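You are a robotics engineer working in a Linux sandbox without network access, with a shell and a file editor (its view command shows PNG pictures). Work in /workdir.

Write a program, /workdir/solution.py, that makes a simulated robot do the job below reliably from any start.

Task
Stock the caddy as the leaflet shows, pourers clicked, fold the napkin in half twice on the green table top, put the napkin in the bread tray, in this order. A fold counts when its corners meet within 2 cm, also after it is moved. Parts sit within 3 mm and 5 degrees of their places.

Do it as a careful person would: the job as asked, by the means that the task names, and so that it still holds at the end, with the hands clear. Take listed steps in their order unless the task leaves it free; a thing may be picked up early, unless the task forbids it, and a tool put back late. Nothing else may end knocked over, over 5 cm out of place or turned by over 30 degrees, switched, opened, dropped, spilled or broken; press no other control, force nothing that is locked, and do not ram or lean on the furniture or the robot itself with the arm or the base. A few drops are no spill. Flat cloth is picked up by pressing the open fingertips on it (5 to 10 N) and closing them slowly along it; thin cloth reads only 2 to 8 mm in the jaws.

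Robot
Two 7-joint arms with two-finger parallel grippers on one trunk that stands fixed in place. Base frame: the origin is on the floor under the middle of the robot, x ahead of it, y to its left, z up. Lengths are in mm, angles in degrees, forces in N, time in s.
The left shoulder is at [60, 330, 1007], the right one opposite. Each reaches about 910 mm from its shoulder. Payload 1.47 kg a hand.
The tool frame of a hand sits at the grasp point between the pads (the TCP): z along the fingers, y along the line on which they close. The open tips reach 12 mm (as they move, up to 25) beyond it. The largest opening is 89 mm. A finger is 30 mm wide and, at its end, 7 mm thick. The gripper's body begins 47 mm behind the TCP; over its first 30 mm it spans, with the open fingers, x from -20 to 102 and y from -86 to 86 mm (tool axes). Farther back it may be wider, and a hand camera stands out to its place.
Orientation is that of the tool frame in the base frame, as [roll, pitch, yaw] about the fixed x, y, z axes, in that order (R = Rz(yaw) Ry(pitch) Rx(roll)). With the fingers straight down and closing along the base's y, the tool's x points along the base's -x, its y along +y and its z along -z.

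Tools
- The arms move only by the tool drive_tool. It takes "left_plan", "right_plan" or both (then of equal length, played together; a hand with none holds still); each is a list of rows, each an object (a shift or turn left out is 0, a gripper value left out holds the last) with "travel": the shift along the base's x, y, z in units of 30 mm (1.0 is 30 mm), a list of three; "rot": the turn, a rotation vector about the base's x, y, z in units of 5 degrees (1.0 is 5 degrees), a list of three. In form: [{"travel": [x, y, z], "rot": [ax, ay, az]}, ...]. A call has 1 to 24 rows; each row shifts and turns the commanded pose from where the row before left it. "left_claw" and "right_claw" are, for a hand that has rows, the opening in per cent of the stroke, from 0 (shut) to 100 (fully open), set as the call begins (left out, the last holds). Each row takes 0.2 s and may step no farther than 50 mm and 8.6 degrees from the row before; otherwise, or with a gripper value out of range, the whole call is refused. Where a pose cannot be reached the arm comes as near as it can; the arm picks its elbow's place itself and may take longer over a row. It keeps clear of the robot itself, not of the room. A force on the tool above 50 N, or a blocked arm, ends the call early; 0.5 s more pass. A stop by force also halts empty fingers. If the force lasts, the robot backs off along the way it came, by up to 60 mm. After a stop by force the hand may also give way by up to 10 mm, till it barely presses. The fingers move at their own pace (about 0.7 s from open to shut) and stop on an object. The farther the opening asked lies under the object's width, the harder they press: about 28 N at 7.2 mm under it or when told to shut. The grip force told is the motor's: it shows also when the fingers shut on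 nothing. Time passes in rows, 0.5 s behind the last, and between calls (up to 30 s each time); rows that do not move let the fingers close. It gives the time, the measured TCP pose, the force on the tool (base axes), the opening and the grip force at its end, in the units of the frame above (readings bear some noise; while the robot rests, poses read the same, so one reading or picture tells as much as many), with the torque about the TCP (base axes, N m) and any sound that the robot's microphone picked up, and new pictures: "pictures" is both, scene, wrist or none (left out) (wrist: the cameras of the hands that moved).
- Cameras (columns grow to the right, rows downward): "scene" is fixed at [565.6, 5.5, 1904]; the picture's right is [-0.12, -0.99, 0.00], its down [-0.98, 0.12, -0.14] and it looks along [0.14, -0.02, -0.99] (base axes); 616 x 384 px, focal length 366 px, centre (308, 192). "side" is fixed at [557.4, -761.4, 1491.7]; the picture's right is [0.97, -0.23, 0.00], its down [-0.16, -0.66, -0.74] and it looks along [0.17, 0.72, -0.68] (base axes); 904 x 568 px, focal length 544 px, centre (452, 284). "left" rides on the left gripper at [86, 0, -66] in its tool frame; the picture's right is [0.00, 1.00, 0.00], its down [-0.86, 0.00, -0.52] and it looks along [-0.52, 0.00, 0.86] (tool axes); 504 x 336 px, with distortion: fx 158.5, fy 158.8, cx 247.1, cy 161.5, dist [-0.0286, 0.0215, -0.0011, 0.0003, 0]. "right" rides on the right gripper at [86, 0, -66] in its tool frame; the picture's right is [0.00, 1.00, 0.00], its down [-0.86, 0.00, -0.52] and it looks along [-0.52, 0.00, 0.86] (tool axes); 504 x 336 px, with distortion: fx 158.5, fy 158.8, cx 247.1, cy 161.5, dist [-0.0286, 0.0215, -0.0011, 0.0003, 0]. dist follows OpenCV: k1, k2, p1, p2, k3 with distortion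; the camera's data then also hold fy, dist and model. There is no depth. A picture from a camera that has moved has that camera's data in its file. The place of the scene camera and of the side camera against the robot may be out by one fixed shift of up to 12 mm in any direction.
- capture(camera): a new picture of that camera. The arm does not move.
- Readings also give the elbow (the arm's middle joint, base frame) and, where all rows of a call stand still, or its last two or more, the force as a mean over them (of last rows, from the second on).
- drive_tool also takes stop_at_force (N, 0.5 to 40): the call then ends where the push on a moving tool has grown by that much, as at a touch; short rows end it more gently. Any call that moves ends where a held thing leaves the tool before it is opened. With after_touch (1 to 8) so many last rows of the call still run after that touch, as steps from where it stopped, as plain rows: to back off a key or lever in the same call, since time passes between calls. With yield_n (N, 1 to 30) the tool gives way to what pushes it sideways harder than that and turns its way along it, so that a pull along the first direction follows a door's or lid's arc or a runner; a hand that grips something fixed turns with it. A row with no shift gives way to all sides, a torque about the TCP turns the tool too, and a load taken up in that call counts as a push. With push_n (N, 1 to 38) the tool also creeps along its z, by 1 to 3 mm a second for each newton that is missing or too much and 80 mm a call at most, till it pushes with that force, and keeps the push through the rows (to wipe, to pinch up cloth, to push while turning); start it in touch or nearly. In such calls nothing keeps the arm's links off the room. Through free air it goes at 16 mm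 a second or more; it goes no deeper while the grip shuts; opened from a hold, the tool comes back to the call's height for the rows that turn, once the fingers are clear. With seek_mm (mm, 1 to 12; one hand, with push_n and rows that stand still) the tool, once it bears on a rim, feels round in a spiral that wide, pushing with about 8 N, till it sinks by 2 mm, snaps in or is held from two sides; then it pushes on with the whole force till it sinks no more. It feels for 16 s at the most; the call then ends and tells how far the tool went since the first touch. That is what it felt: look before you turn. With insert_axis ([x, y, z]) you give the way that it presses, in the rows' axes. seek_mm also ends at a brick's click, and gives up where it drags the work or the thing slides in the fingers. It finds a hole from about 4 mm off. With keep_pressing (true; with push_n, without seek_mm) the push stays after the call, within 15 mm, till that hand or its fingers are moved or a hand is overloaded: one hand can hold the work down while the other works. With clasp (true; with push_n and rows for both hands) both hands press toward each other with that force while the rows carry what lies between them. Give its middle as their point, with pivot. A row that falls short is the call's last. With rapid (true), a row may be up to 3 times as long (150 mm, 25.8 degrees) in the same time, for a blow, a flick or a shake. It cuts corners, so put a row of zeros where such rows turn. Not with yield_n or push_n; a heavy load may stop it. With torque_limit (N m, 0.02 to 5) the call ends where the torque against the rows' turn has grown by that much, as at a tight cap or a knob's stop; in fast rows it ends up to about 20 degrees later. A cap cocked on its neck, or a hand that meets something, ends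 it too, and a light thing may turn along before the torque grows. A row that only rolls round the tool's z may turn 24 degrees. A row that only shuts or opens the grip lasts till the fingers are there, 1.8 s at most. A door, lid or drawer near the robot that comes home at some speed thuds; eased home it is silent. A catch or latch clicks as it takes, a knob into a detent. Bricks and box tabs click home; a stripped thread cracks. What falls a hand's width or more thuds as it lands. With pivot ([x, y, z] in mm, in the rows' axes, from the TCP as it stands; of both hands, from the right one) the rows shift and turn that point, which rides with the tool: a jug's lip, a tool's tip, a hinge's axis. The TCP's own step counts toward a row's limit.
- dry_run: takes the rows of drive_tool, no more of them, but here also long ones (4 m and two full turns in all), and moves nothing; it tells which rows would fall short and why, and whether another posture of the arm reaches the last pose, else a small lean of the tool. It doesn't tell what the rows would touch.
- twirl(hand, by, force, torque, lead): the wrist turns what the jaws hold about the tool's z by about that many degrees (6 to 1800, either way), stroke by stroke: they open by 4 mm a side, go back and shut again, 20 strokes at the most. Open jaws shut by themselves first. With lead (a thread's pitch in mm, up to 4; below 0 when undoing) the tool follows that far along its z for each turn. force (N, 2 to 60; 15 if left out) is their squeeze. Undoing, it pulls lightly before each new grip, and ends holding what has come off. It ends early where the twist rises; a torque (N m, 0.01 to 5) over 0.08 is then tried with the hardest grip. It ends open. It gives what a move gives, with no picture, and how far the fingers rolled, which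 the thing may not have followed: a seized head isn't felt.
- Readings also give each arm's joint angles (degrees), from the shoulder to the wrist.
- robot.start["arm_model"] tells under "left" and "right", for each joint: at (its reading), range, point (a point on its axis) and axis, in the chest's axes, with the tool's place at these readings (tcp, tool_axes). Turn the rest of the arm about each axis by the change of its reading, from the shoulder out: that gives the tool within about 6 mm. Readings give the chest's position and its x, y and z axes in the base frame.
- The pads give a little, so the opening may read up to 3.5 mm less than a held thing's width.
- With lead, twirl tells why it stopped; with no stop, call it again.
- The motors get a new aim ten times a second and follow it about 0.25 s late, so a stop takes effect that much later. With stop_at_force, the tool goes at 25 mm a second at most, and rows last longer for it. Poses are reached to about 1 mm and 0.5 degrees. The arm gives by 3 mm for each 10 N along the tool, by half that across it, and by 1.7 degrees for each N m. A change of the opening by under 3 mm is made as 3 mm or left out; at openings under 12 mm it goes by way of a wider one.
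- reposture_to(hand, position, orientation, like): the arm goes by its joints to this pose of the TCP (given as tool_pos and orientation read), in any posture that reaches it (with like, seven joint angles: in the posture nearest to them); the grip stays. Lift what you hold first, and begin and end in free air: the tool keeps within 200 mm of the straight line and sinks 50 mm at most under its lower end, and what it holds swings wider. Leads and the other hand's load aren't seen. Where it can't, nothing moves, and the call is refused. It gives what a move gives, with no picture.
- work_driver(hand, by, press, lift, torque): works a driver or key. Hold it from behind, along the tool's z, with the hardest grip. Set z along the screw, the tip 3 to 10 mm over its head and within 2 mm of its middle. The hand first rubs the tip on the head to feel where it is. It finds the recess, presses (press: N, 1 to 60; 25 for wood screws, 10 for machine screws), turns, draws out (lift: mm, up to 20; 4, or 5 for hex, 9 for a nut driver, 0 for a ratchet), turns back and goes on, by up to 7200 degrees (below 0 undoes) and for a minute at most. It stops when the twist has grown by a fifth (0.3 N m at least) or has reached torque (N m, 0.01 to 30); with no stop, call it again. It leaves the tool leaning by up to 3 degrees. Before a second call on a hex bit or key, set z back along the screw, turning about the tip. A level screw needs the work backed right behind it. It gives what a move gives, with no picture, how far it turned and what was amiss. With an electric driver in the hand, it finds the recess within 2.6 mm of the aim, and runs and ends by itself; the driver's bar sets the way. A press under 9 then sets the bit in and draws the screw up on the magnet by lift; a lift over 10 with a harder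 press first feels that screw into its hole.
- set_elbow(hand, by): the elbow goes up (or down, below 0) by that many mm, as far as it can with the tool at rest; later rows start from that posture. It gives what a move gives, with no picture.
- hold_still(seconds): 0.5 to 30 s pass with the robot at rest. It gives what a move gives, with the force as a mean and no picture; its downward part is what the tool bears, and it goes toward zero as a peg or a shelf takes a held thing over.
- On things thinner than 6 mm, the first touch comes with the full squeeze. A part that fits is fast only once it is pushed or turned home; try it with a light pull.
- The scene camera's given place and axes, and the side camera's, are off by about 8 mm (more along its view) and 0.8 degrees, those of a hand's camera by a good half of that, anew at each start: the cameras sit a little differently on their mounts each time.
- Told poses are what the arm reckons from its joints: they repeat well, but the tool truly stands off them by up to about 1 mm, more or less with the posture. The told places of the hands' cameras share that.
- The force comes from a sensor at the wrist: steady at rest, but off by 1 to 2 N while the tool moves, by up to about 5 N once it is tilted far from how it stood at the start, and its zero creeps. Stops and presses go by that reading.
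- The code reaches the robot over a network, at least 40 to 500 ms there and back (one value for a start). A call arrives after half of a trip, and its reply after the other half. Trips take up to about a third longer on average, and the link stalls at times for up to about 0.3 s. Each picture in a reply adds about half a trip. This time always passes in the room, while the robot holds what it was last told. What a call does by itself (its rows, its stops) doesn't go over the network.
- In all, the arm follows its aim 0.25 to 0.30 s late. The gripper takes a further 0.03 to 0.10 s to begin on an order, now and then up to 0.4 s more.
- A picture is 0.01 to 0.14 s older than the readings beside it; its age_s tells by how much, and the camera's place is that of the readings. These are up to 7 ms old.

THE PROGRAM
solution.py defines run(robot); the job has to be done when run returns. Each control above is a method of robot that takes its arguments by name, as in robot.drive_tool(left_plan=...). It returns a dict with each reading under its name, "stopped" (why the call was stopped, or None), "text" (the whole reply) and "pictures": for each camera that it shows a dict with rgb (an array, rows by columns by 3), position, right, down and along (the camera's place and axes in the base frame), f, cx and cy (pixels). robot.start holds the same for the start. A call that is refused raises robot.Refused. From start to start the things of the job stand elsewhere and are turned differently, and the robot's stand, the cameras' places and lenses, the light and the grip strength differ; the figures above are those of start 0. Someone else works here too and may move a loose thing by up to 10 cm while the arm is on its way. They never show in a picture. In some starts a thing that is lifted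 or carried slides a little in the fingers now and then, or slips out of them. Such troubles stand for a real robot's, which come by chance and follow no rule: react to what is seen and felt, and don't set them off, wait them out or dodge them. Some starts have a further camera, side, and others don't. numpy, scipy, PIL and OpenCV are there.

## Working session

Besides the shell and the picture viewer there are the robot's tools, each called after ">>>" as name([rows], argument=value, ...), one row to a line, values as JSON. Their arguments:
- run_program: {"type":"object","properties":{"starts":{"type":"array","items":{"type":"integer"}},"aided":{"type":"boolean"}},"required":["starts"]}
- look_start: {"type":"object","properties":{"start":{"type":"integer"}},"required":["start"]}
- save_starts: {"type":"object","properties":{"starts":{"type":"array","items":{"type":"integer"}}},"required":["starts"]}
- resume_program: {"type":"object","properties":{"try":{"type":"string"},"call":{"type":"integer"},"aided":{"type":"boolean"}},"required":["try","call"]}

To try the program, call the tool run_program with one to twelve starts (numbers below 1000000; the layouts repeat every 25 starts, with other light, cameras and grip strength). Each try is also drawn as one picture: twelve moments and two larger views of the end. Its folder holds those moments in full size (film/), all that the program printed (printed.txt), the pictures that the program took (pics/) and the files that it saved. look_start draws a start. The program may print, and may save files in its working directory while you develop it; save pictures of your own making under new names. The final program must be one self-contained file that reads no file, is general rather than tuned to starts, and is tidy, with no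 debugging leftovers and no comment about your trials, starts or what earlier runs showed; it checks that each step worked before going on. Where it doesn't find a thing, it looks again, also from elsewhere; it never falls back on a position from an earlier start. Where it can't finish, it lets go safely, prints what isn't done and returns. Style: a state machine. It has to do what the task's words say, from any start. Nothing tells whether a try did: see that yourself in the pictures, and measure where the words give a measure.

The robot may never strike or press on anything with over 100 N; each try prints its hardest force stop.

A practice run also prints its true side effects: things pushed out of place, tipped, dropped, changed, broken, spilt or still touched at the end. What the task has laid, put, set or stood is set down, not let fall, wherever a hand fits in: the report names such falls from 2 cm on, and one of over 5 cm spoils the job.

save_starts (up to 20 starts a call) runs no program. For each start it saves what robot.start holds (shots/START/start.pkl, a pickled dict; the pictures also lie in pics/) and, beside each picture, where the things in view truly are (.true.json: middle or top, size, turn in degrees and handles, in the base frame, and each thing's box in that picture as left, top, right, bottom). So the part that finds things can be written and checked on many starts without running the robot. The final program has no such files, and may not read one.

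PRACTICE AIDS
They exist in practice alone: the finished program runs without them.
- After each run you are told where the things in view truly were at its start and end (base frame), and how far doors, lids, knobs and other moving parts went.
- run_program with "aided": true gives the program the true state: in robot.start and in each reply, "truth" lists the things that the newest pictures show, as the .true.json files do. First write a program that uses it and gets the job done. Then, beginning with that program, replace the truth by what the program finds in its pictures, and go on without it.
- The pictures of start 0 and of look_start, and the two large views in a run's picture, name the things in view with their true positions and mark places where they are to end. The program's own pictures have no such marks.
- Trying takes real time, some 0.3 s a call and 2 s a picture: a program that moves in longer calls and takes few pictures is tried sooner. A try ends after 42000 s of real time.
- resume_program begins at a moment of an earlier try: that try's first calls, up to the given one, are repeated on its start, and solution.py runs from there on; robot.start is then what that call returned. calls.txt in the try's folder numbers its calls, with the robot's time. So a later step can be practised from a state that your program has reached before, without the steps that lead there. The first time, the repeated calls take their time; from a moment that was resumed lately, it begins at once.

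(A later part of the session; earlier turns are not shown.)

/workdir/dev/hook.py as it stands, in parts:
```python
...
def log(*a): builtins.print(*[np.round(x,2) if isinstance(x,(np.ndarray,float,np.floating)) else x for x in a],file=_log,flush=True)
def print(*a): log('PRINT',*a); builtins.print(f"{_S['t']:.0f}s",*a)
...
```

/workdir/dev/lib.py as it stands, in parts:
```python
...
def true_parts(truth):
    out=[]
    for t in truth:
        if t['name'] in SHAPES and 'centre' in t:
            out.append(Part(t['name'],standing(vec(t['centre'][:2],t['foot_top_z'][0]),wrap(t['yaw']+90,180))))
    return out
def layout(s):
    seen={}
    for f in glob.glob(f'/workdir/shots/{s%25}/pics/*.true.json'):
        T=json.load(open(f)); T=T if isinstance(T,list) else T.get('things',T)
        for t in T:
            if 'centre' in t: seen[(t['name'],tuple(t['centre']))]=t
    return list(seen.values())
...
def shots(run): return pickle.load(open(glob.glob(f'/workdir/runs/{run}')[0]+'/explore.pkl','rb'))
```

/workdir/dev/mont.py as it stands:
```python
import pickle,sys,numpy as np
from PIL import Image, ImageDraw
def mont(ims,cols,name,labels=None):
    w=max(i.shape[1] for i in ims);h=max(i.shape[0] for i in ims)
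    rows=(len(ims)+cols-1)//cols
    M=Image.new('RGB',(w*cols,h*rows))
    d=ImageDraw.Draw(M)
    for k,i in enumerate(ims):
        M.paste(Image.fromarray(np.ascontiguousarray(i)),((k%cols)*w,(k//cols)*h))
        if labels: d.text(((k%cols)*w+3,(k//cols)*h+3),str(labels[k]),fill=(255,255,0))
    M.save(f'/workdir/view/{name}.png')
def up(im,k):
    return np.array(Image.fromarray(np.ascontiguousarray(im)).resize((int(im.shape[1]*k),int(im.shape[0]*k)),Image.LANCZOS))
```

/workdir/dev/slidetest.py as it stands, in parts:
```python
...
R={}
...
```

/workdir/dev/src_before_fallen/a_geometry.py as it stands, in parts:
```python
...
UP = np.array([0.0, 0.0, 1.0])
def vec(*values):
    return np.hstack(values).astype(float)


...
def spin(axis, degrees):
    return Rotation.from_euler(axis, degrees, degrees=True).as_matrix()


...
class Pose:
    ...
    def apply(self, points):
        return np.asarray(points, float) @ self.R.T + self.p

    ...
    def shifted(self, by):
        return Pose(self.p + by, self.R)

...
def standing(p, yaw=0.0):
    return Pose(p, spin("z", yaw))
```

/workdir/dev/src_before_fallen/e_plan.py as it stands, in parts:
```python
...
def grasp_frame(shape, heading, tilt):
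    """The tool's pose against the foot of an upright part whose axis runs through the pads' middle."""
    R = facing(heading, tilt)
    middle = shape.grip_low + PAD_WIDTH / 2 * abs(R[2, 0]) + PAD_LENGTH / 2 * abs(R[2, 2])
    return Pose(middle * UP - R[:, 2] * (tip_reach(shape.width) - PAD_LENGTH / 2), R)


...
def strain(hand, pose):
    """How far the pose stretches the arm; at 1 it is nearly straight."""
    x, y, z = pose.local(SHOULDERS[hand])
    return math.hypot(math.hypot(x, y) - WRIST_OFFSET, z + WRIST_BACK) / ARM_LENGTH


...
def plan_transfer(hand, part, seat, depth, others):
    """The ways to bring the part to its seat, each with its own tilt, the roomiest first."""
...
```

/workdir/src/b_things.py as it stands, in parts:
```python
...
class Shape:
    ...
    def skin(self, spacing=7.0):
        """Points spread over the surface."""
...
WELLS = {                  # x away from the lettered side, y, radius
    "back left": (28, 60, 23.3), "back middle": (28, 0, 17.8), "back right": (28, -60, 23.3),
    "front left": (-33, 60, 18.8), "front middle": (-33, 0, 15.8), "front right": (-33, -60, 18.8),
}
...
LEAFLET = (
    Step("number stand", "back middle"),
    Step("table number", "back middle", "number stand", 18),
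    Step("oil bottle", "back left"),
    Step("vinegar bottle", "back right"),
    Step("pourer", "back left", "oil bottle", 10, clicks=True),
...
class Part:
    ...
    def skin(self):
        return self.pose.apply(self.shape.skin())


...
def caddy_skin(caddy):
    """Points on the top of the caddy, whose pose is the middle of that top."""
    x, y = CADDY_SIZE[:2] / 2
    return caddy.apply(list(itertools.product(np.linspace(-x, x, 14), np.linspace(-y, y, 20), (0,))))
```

```bash
cd /workdir; python3 - <<'E'
exec(open('/workdir/dev/lib.py').read())
S=shots('026_start50')
for i in range(76,92): l=S[i][3]; print(S[i][0],np.round(l['right_tool_pos']),np.round(l['right_orientation']),np.round(l['right_joint angles']),np.round(l['right_elbow']),round(strain('right',Pose(l['right_tool_pos'],spin('xyz',l['right_orientation']))),2))
E
grep -h -B3 "out of reach" runs/020_*/log.txt runs/026_*/log.txt | grep -E "Stocking|Folding|out of reach" | sed 's/right hand out of reach, approached as far as the arm can//' | cut -c1-200
```

```text
76 Stocking.choose [ 514. -148.  958.] [180. -31.   0.] [ -0. -12.  24. 141. -20.  23.  41.] [  47. -308. 1304.] 0.53
77 Stocking.take [ 550. -148.  818.] [-180.  -32.   20.] [ 22.  15.  -4. 142. -13. -10.  11.] [ 181. -286. 1276.] 0.48
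78 Stocking.take [ 550. -150.  770.] [180. -32.  20.] [ 25.  25.  -7. 141. -10. -18.  10.] [ 216. -264. 1252.] 0.48
79 Stocking.lift [ 551. -151.  793.] [180. -32.  20.] [ 24.  20.  -6. 142. -11. -14.  10.] [ 198. -274. 1265.] 0.48
80 Stocking.aim [ 834. -164.  944.] [180. -32. -27.] [ 19.  57.  -4.  44. -22.  58.  53.] [ 321. -244. 1121.] 1.01
81 Stocking.check [ 827. -163.  990.] [180. -31. -20.] [ 18.  79.   7.  -3. -26.  79.  37.] [ 341. -231. 1012.] 1.0
82 Stocking.check [ 827. -163.  990.] [180. -31. -20.] [ 18.  79.   7.  -3. -26.  79.  37.] [ 341. -231. 1012.] 1.0
83 Stocking.choose [ 826. -162.  990.] [180. -31. -20.] [ 18.  79.   7.  -4. -26.  79.  37.] [ 341. -231. 1011.] 1.0
84 Stocking.find_parts [ 641. -250. 1049.] [-180.  -31.   -0.] [ -5.   0.  14. 115.  -8.  34.  15.] [ 113. -322. 1300.] 0.72
85 Stocking.find_parts [ 651. -420.  983.] [-180.  -31.    0.] [-15.   6.   6. 119.  10.  24. -18.] [ 142. -347. 1293.] 0.68
86 Stocking.find_parts [ 500. -379.  983.] [-180.  -31.    0.] [-13. -24.   6. 150.  15.  24. -18.] [  -8. -308. 1296.] 0.48
87 Stocking.find_parts [ 500. -131.  983.] [180. -31.  -0.] [-21. -21.  48. 141.   3.  26.  27.] [   5. -267. 1293.] 0.55
88 Stocking.find_parts [650. -89. 984.] [180. -31.   0.] [-24.  24.  57. 104. -51.  43.  58.] [ 211. -350. 1263.] 0.76
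89 Stocking.examine [ 625. -116.  958.] [180. -31.   0.] [-31.  18.  58. 114. -50.  35.  59.] [ 186. -353. 1276.] 0.69
90 Stocking.examine [ 515. -115.  958.] [180. -31.   0.] [-31. -15.  59. 138.  -6.  22.  35.] [  41. -266. 1297.] 0.56
91 Stocking.choose [ 626. -117.  959.] [-180.  -31.   -0.] [ 11.  10.  11. 117. -30.  27.  46.] [ 159. -299. 1286.] 0.69
Stocking.withdraw pourer
Stocking.check pourer
  #267 352.8 r 6  [832.7, -285.7, 991.3] F [0.0, 0.2, -0.1] gap 88.7   : row 2 (row 2: joint 4 at its end (1 is at the shoulder); short by 10.0 mm and 7.0 degrees)
  #269 353.8 r 5  [832.8, -285.7, 991.3] F [0.0, 0.5, 0.2] gap 88.7   : row 1 (row 1: joint 4 at its end (1 is at the shoulder); short by 37.0 mm and 7.0 degrees)
Stocking.choose toothpick pot
  #271 356.1 r 2  [831.5, -285.0, 1047.6] F [-0.1, 0.3, 0.0] gap 88.7   : row 2 (row 2: the arm is stretched; short by 32.0 mm and 0.0 degrees)
Stocking.withdraw pourer
Stocking.check pourer
  #176 215.3 r 5  [828.2, -164.2, 990.3] F [-0.1, 0.2, 0.1] gap 88.8   : row 2 (row 2: joint 4 at its end (1 is at the shoulder); short by 12.0 mm and 6.0 degrees)
  #178 216.2 r 5  [827.6, -164.2, 991.5] F [-0.4, -0.5, 0.3] gap 88.8   : row 1 (row 1: joint 4 at its end (1 is at the shoulder); short by 35.0 mm and 5.0 degrees)
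Stocking.choose pourer
  #180 217.7 r 2  [826.0, -165.0, 1050.3] F [-0.2, -0.2, -0.1] gap 88.8   : row 2 (row 2: the arm is stretched; short by 29.0 mm and 0.0 degrees)
Stocking.withdraw pourer
  #205 283.6 r 7  [837.6, -282.4, 988.6] F [0.5, 0.3, -0.3] gap 30.4   : row 7 (row 7: the arm is stretched; short by 10.0 mm and 0.0 degrees)
Stocking.withdraw pourer
Stocking.check pourer
  #272 321.8 r 5  [827.3, -163.4, 989.9] F [0.0, 0.5, 0.0] gap 88.3   : row 2 (row 2: joint 4 at its end (1 is at the shoulder); short by 12.0 mm and 6.0 degrees)
  #274 322.6 r 5  [827.2, -163.3, 990.4] F [-0.2, 0.6, 0.1] gap 88.3   : row 1 (row 1: joint 4 at its end (1 is at the shoulder); short by 35.0 mm and 5.0 degrees)
Stocking.choose pourer
  #276 324.1 r 6  [825.9, -162.2, 990.5] F [-0.1, 0.6, 0.2] gap 35.5   : row 1 (row 1: joint 4 at its end (1 is at the shoulder); short by 42.0 mm and 4.0 degrees)
Stocking.withdraw pourer
  #242 314.2 r 7  [835.6, -164.5, 991.6] F [-0.2, 0.4, -0.4] gap 31.0   : row 7 (row 7: the arm is stretched; short by 6.0 mm and 0.0 degrees)
Stocking.withdraw pourer
Stocking.check pourer
  #267 377.5 r 5  [828.0, -162.6, 989.8] F [-0.7, 0.1, 0.7] gap 88.9   : row 2 (row 2: joint 4 at its end (1 is at the shoulder); short by 11.0 mm and 6.0 degrees)
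  #269 378.7 r 5  [827.7, -161.3, 989.7] F [-0.3, 0.0, 0.4] gap 88.9   : row 1 (row 1: joint 4 at its end (1 is at the shoulder); short by 35.0 mm and 5.0 degrees)
Stocking.choose pourer
  #271 380.0 r 9  [826.3, -162.1, 989.8] F [0.0, 0.0, 0.5] gap 35.7   : row 1 (row 1: joint 4 at its end (1 is at the shoulder); short by 40.0 mm and 2.0 degrees)
Stocking.withdraw pourer
  #277 385.1 r 7  [836.9, -163.3, 990.7] F [0.6, -0.4, 0.6] gap 31.3   : row 7 (row 7: the arm is stretched; short by 10.0 mm and 0.0 degrees)
Stocking.examine table number
  #90 125.0 r 14  [856.0, -541.1, 959.9] F [0.5, 0.1, -0.2] gap 88.8   : row 12 (row 12: the arm is stretched; short by 42.0 mm and 0.0 degrees)
Stocking.examine pourer
  #271 373.2 r 10  [751.6, 84.1, 970.6] F [0.0, -0.2, -0.4] gap 88.8   : row 5 (row 5: the arm is stretched; short by 12.0 mm and 0.0 degrees)
  #273 374.3 r 5  [751.4, 85.3, 970.3] F [0.3, -0.1, -0.3] gap 88.8   : row 1 (row 1: the arm is stretched; short by 39.0 mm and 0.0 degrees)
```

```bash
cd /workdir; python3 - <<'E'
import re,glob,collections
D=collections.defaultdict(list); N=collections.defaultdict(list)
for f in sorted(glob.glob('runs/02[06]_*/log.txt')+glob.glob('runs/01[67]_*/log.txt')):
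    for m in re.finditer(r'Stocking.check ([a-z ]+)\n(?:  .*\n)*?    fit .*? share (\S+)(?: err \[(.*?)\])?.*\n    fit .*? share (\S+)',open(f).read()):
        e=max(abs(float(x)) for x in m.group(3).split()) if m.group(3) else 0
        (D if e<6 else N)[m.group(1)].append(float(m.group(2)))
for k in D: print(k,len(D[k]),sorted(D[k])[:6],'| absent',sorted(N[k])[-5:])
E
cat > dev/f12.py <<'E'
exec(open('/workdir/dev/lib.py').read())
caddy=standing((810,-225,762)); H='right'; R={}
for L in range(0,25,2):
    loose=true_parts(layout(L)); seated=[]
    for n,st in enumerate(LEAFLET):
        mouth=caddy.apply(vec(WELLS[st.well][:2],0))
        for q in seated:
            if q.kind==st.onto: mouth=q.top
        seat=standing(mouth-st.depth*UP); best=[]
        for p in [p for p in loose if p.kind==st.kind]:
            others=np.vstack([q.skin() for q in loose+seated if q is not p]+[caddy_skin(caddy)])
            best+=[(pl.worth,pl,p) for pl in plan_transfer(H,p,seat,st.depth,others)]
        w,pl,p=max(best,key=lambda b:b[0]); loose.remove(p); seated.append(Part(st.kind,seat,True))
        pose=grasp_frame(p.shape,pl.place_heading,pl.tilt).shifted(seat.p)
        R.setdefault(n,[]).append((pl.room,max(strain(H,pose.shifted(s)) for s in pl.way_out),pl.tilt,np.linalg.norm(pl.way_out[1][:2])))
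for n,r in R.items(): r=np.array(r); print(LEAFLET[n].kind,'room min %.1f'%r[:,0].min(),'strain max %.3f'%r[:,1].max(),'tilts',r[:,2].astype(int),'back',(r[:,3]>1).sum())
E
python3 dev/f12.py
```

```text
number stand 44 [0.71, 0.77, 0.78, 0.78, 0.8, 0.8] | absent [0.64, 0.66, 0.73, 0.76, 0.8]
table number 43 [0.67, 0.71, 0.72, 0.73, 0.76, 0.76] | absent [0.53]
oil bottle 43 [0.63, 0.64, 0.65, 0.67, 0.67, 0.68] | absent [0.33, 0.34, 0.34, 0.35, 0.36]
vinegar bottle 42 [0.72, 0.72, 0.73, 0.75, 0.75, 0.76] | absent []
pourer 79 [0.57, 0.6, 0.64, 0.65, 0.69, 0.69] | absent [0.44, 0.45, 0.5, 0.51, 0.52]
toothpick pot 38 [0.74, 0.76, 0.76, 0.77, 0.77, 0.78] | absent []
toothpick cover 38 [0.64, 0.65, 0.65, 0.69, 0.72, 0.73] | absent []
salt shaker 36 [0.77, 0.82, 0.83, 0.84, 0.84, 0.84] | absent [0.44]
pepper shaker 35 [0.52, 0.52, 0.53, 0.53, 0.55, 0.55] | absent [0.53, 0.54, 0.56, 0.56, 0.56]
number stand room min 10.0 strain max 0.939 tilts [32 32 32 32 32 32 32 32 32 32 32 32 32] back 0
table number room min 2.3 strain max 1.035 tilts [25 32 32 25 32 32 32 32 32 32 32 32 32] back 0
oil bottle room min 8.9 strain max 0.949 tilts [32 32 32 32 32 32 32 32 32 32 32 32 32] back 13
vinegar bottle room min 8.9 strain max 0.896 tilts [32 32 32 32 32 32 32 32 32 32 32 32 32] back 13
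pourer room min 7.6 strain max 0.954 tilts [40 40 40 40 40 40 40 40 40 40 40 40 40] back 0
pourer room min 7.4 strain max 1.036 tilts [40 40 32 32 25 40 40 40 40 40 32 40 40] back 0
toothpick pot room min 5.6 strain max 0.785 tilts [40 40 40 40 40 40 40 40 40 40 40 40 40] back 0
toothpick cover room min 6.6 strain max 0.785 tilts [40 40 40 40 40 40 40 40 40 40 40 40 40] back 0
salt shaker room min 6.2 strain max 0.812 tilts [40 40 40 40 40 40 40 40 40 40 40 40 40] back 0
pepper shaker room min 6.2 strain max 0.762 tilts [40 40 40 40 40 40 40 40 40 40 40 40 40] back 0
```

```bash
cd /workdir; wc -l src/*.py; cat dev/build.sh; ls runs | tail -20
```

```text
  102 src/a_geometry.py
  146 src/b_things.py
  532 src/c_vision.py
  156 src/d_arms.py
  111 src/e_plan.py
   84 src/e_right.py
  395 src/f_caddy.py
  104 src/g_cloth.py
  322 src/h_napkin.py
   25 src/i_run.py
 1977 total
#!/bin/bash
cd /workdir; cat src/[a-z]_*.py "$@" > solution.py; python3 -m pyflakes solution.py 2>/dev/null; python3 -c "import ast;ast.parse(open('solution.py').read())"; wc -l solution.py
022_start120
022_start121
022_start122
022_start123
023_start118
024_start118
025_start0
025_start2
025_start5
025_start8
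026_start50
026_start53
026_start54
026_start56
026_start57
026_start58
026_start60
026_start62
026_start64
026_start66
```

```bash
cd /workdir; cat src/a_geometry.py src/b_things.py
```

```text
"""Stocks the cruet caddy, folds the napkin twice and lays it in the bread tray.

Lengths are in mm, angles in degrees, forces in N, all in the robot's base frame.
Everything is found with the two hand cameras, which are first calibrated on the caddy.
"""
import itertools
import math
from collections import Counter
from dataclasses import dataclass
from functools import cached_property

import cv2
import numpy as np
from scipy.ndimage import map_coordinates
from scipy.optimize import least_squares
from scipy.spatial import cKDTree
from scipy.spatial.transform import Rotation


class Trouble(Exception):
    """A step that could not be done."""


# ---------------------------------------------------------------- geometry

UP = np.array([0.0, 0.0, 1.0])


def vec(*values):
    return np.hstack(values).astype(float)


def unit(v):
    return v / np.maximum(np.linalg.norm(v, axis=-1, keepdims=True), 1e-12)


def spin(axis, degrees):
    return Rotation.from_euler(axis, degrees, degrees=True).as_matrix()


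def towards(heading):
    return spin("z", heading)[:, 0]


def bearing(v):
    return math.degrees(math.atan2(v[1], v[0]))


def wrap(angle, period=360.0):
    return (angle + period / 2) % period - period / 2


def turn_between(a, b):
    """The rotation vector that takes the orientation a to b."""
    return Rotation.from_matrix(b @ a.T).as_rotvec(degrees=True)


def circle(count):
    angles = np.linspace(0, 2 * np.pi, count, endpoint=False)
    return np.column_stack([np.cos(angles), np.sin(angles), np.zeros(count)])


class Pose:
    def __init__(self, p, R=None):
        self.p = np.array(p, float)
        self.R = np.eye(3) if R is None else R

    def __matmul__(self, other):
        return Pose(self.apply(other.p), self.R @ other.R)

    def inverse(self):
        return Pose(-self.p @ self.R, self.R.T)

    def apply(self, points):
        return np.asarray(points, float) @ self.R.T + self.p

    def local(self, points):
        return (np.asarray(points, float) - self.p) @ self.R

    def shifted(self, by):
        return Pose(self.p + by, self.R)

    def at_height(self, z):
        return Pose(vec(self.p[:2], z), self.R)

    def blend(self, other, share):
        part = Rotation.from_rotvec(share * turn_between(self.R, other.R), degrees=True)
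        return Pose(self.p + share * (other.p - self.p), part.as_matrix() @ self.R)

    @property
    def yaw(self):
        return bearing(self.R[:, 0])

    @property
    def lean(self):
        return math.degrees(math.acos(np.clip(self.R[2, 2], -1, 1)))


def standing(p, yaw=0.0):
    return Pose(p, spin("z", yaw))


# ---------------------------------------------------------------- the things

@dataclass(frozen=True)
class Shape:
    """A part with its foot at the origin and its axis along z."""
    pieces: tuple          # convex turned pieces, each a run of (radius, z)
    width: float = 0.0     # across the jaws
    grip_low: float = 0.0  # the lowest point of the pads, above the foot
    plate: tuple = ()      # half thickness, half width, lower z, upper z
    lies_at: float = 90.0  # the lean of its axis when it lies on its side

    @property
    def height(self):
        return self.plate[3] if self.plate else self.pieces[-1][-1][1]

    @property
    def radius(self):
        return self.width / 2 if self.plate else max(r for piece in self.pieces for r, _ in piece)

    def hulls(self):
        """The corners of each convex piece."""
        hulls = [np.vstack([r * circle(40) + z * UP for r, z in piece]) for piece in self.pieces]
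        if self.plate:
            x, y, low, high = self.plate
            hulls.append(np.array(list(itertools.product((-x, x), (-y, y), (low, high))), float))
        return hulls

    def skin(self, spacing=7.0):
        """Points spread over the surface."""
        def span(low, high):
            return np.linspace(low, high, 2 + int((high - low) / spacing))

        points = [list(itertools.product(span(-x, x), span(-y, y), span(low, high)))
                  for x, y, low, high in [self.plate] * bool(self.plate)]
        for piece in self.pieces:
            radii, heights = zip(*piece)
            rings = [(np.interp(z, heights, radii), z) for z in span(heights[0], heights[-1])]
            rings += [(r, heights[-1]) for r in span(0, radii[-1])[:-1]]
            points += [r * circle(4 + int(2 * np.pi * r / spacing)) + z * UP for r, z in rings]
        return np.vstack(points)


BOTTLE = Shape((((22.5, 0), (22.5, 62), (21, 68), (17.5, 75), (12, 81), (7.5, 84)),
                ((7.5, 84), (7.5, 100))), 45, 22)
SHAKER = Shape((((17, 0), (18, 2), (18, 44), (15, 54), (15, 62), (11, 65)),), 36, 18.5)
SHAPES = {
    "number stand": Shape((((17, 0), (17, 14), (9, 20)), ((6, 20), (6, 120))), 12, 58, lies_at=96),
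    "table number": Shape((((10.5, 0), (10.5, 18)),), 44, 20, plate=(6.9, 21.8, 18, 58), lies_at=93),
    "oil bottle": BOTTLE,
    "vinegar bottle": BOTTLE,
    "pourer": Shape((((12, 0), (12, 15)), ((4.5, 15), (2.8, 40))), 24, 2, lies_at=108),
    "toothpick pot": Shape((((15, 0), (15, 36)), ((8, 36), (8, 55))), 30, 18),
    "toothpick cover": Shape((((18, 0), (18, 33)),), 36, 6),
    "salt shaker": SHAKER,
    "pepper shaker": SHAKER,
}

CADDY_SIZE = vec(124, 190, 22)
WELL_DEPTH = 14.0
WELLS = {                  # x away from the lettered side, y, radius
    "back left": (28, 60, 23.3), "back middle": (28, 0, 17.8), "back right": (28, -60, 23.3),
    "front left": (-33, 60, 18.8), "front middle": (-33, 0, 15.8), "front right": (-33, -60, 18.8),
}


@dataclass(frozen=True)
class Step:
    kind: str
    well: str
    onto: str = ""         # the part in that well that takes this one
    depth: float = WELL_DEPTH
    clicks: bool = False


LEAFLET = (
    Step("number stand", "back middle"),
    Step("table number", "back middle", "number stand", 18),
    Step("oil bottle", "back left"),
    Step("vinegar bottle", "back right"),
    Step("pourer", "back left", "oil bottle", 10, clicks=True),
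    Step("pourer", "back right", "vinegar bottle", 10, clicks=True),
    Step("toothpick pot", "front middle"),
    Step("toothpick cover", "front middle", "toothpick pot", 27),
    Step("salt shaker", "front left"),
    Step("pepper shaker", "front right"),
)


@dataclass(eq=False)
class Part:
    kind: str
    pose: Pose
    seated: bool = False

    @property
    def shape(self):
        return SHAPES[self.kind]

    @property
    def top(self):
        return self.pose.apply(self.shape.height * UP)

    @property
    def middle(self):
        return (self.pose.p + self.top) / 2

    @property
    def fallen(self):
        return self.pose.lean > 45

    @property
    def inverted(self):
        return self.pose.lean > 135

    @property
    def floor(self):
        """The height of what it rests on."""
        return np.vstack(self.hulls())[:, 2].min()

    def hulls(self):
        return [self.pose.apply(hull) for hull in self.shape.hulls()]

    def skin(self):
        return self.pose.apply(self.shape.skin())


def resting(kind, R, place):
    """The part in that orientation, resting on that place with its middle over it."""
    part = Part(kind, Pose(np.zeros(3), R))
    return Part(kind, Pose(place - vec(part.middle[:2], part.floor), R))


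def lying(kind, heading, place):
    return resting(kind, spin("z", heading) @ spin("y", SHAPES[kind].lies_at), place)


def over_caddy(caddy, part):
    return (np.abs(caddy.local(part.middle)[:2]) < CADDY_SIZE[:2] / 2).all()


def caddy_skin(caddy):
    """Points on the top of the caddy, whose pose is the middle of that top."""
    x, y = CADDY_SIZE[:2] / 2
    return caddy.apply(list(itertools.product(np.linspace(-x, x, 14), np.linspace(-y, y, 20), (0,))))
```

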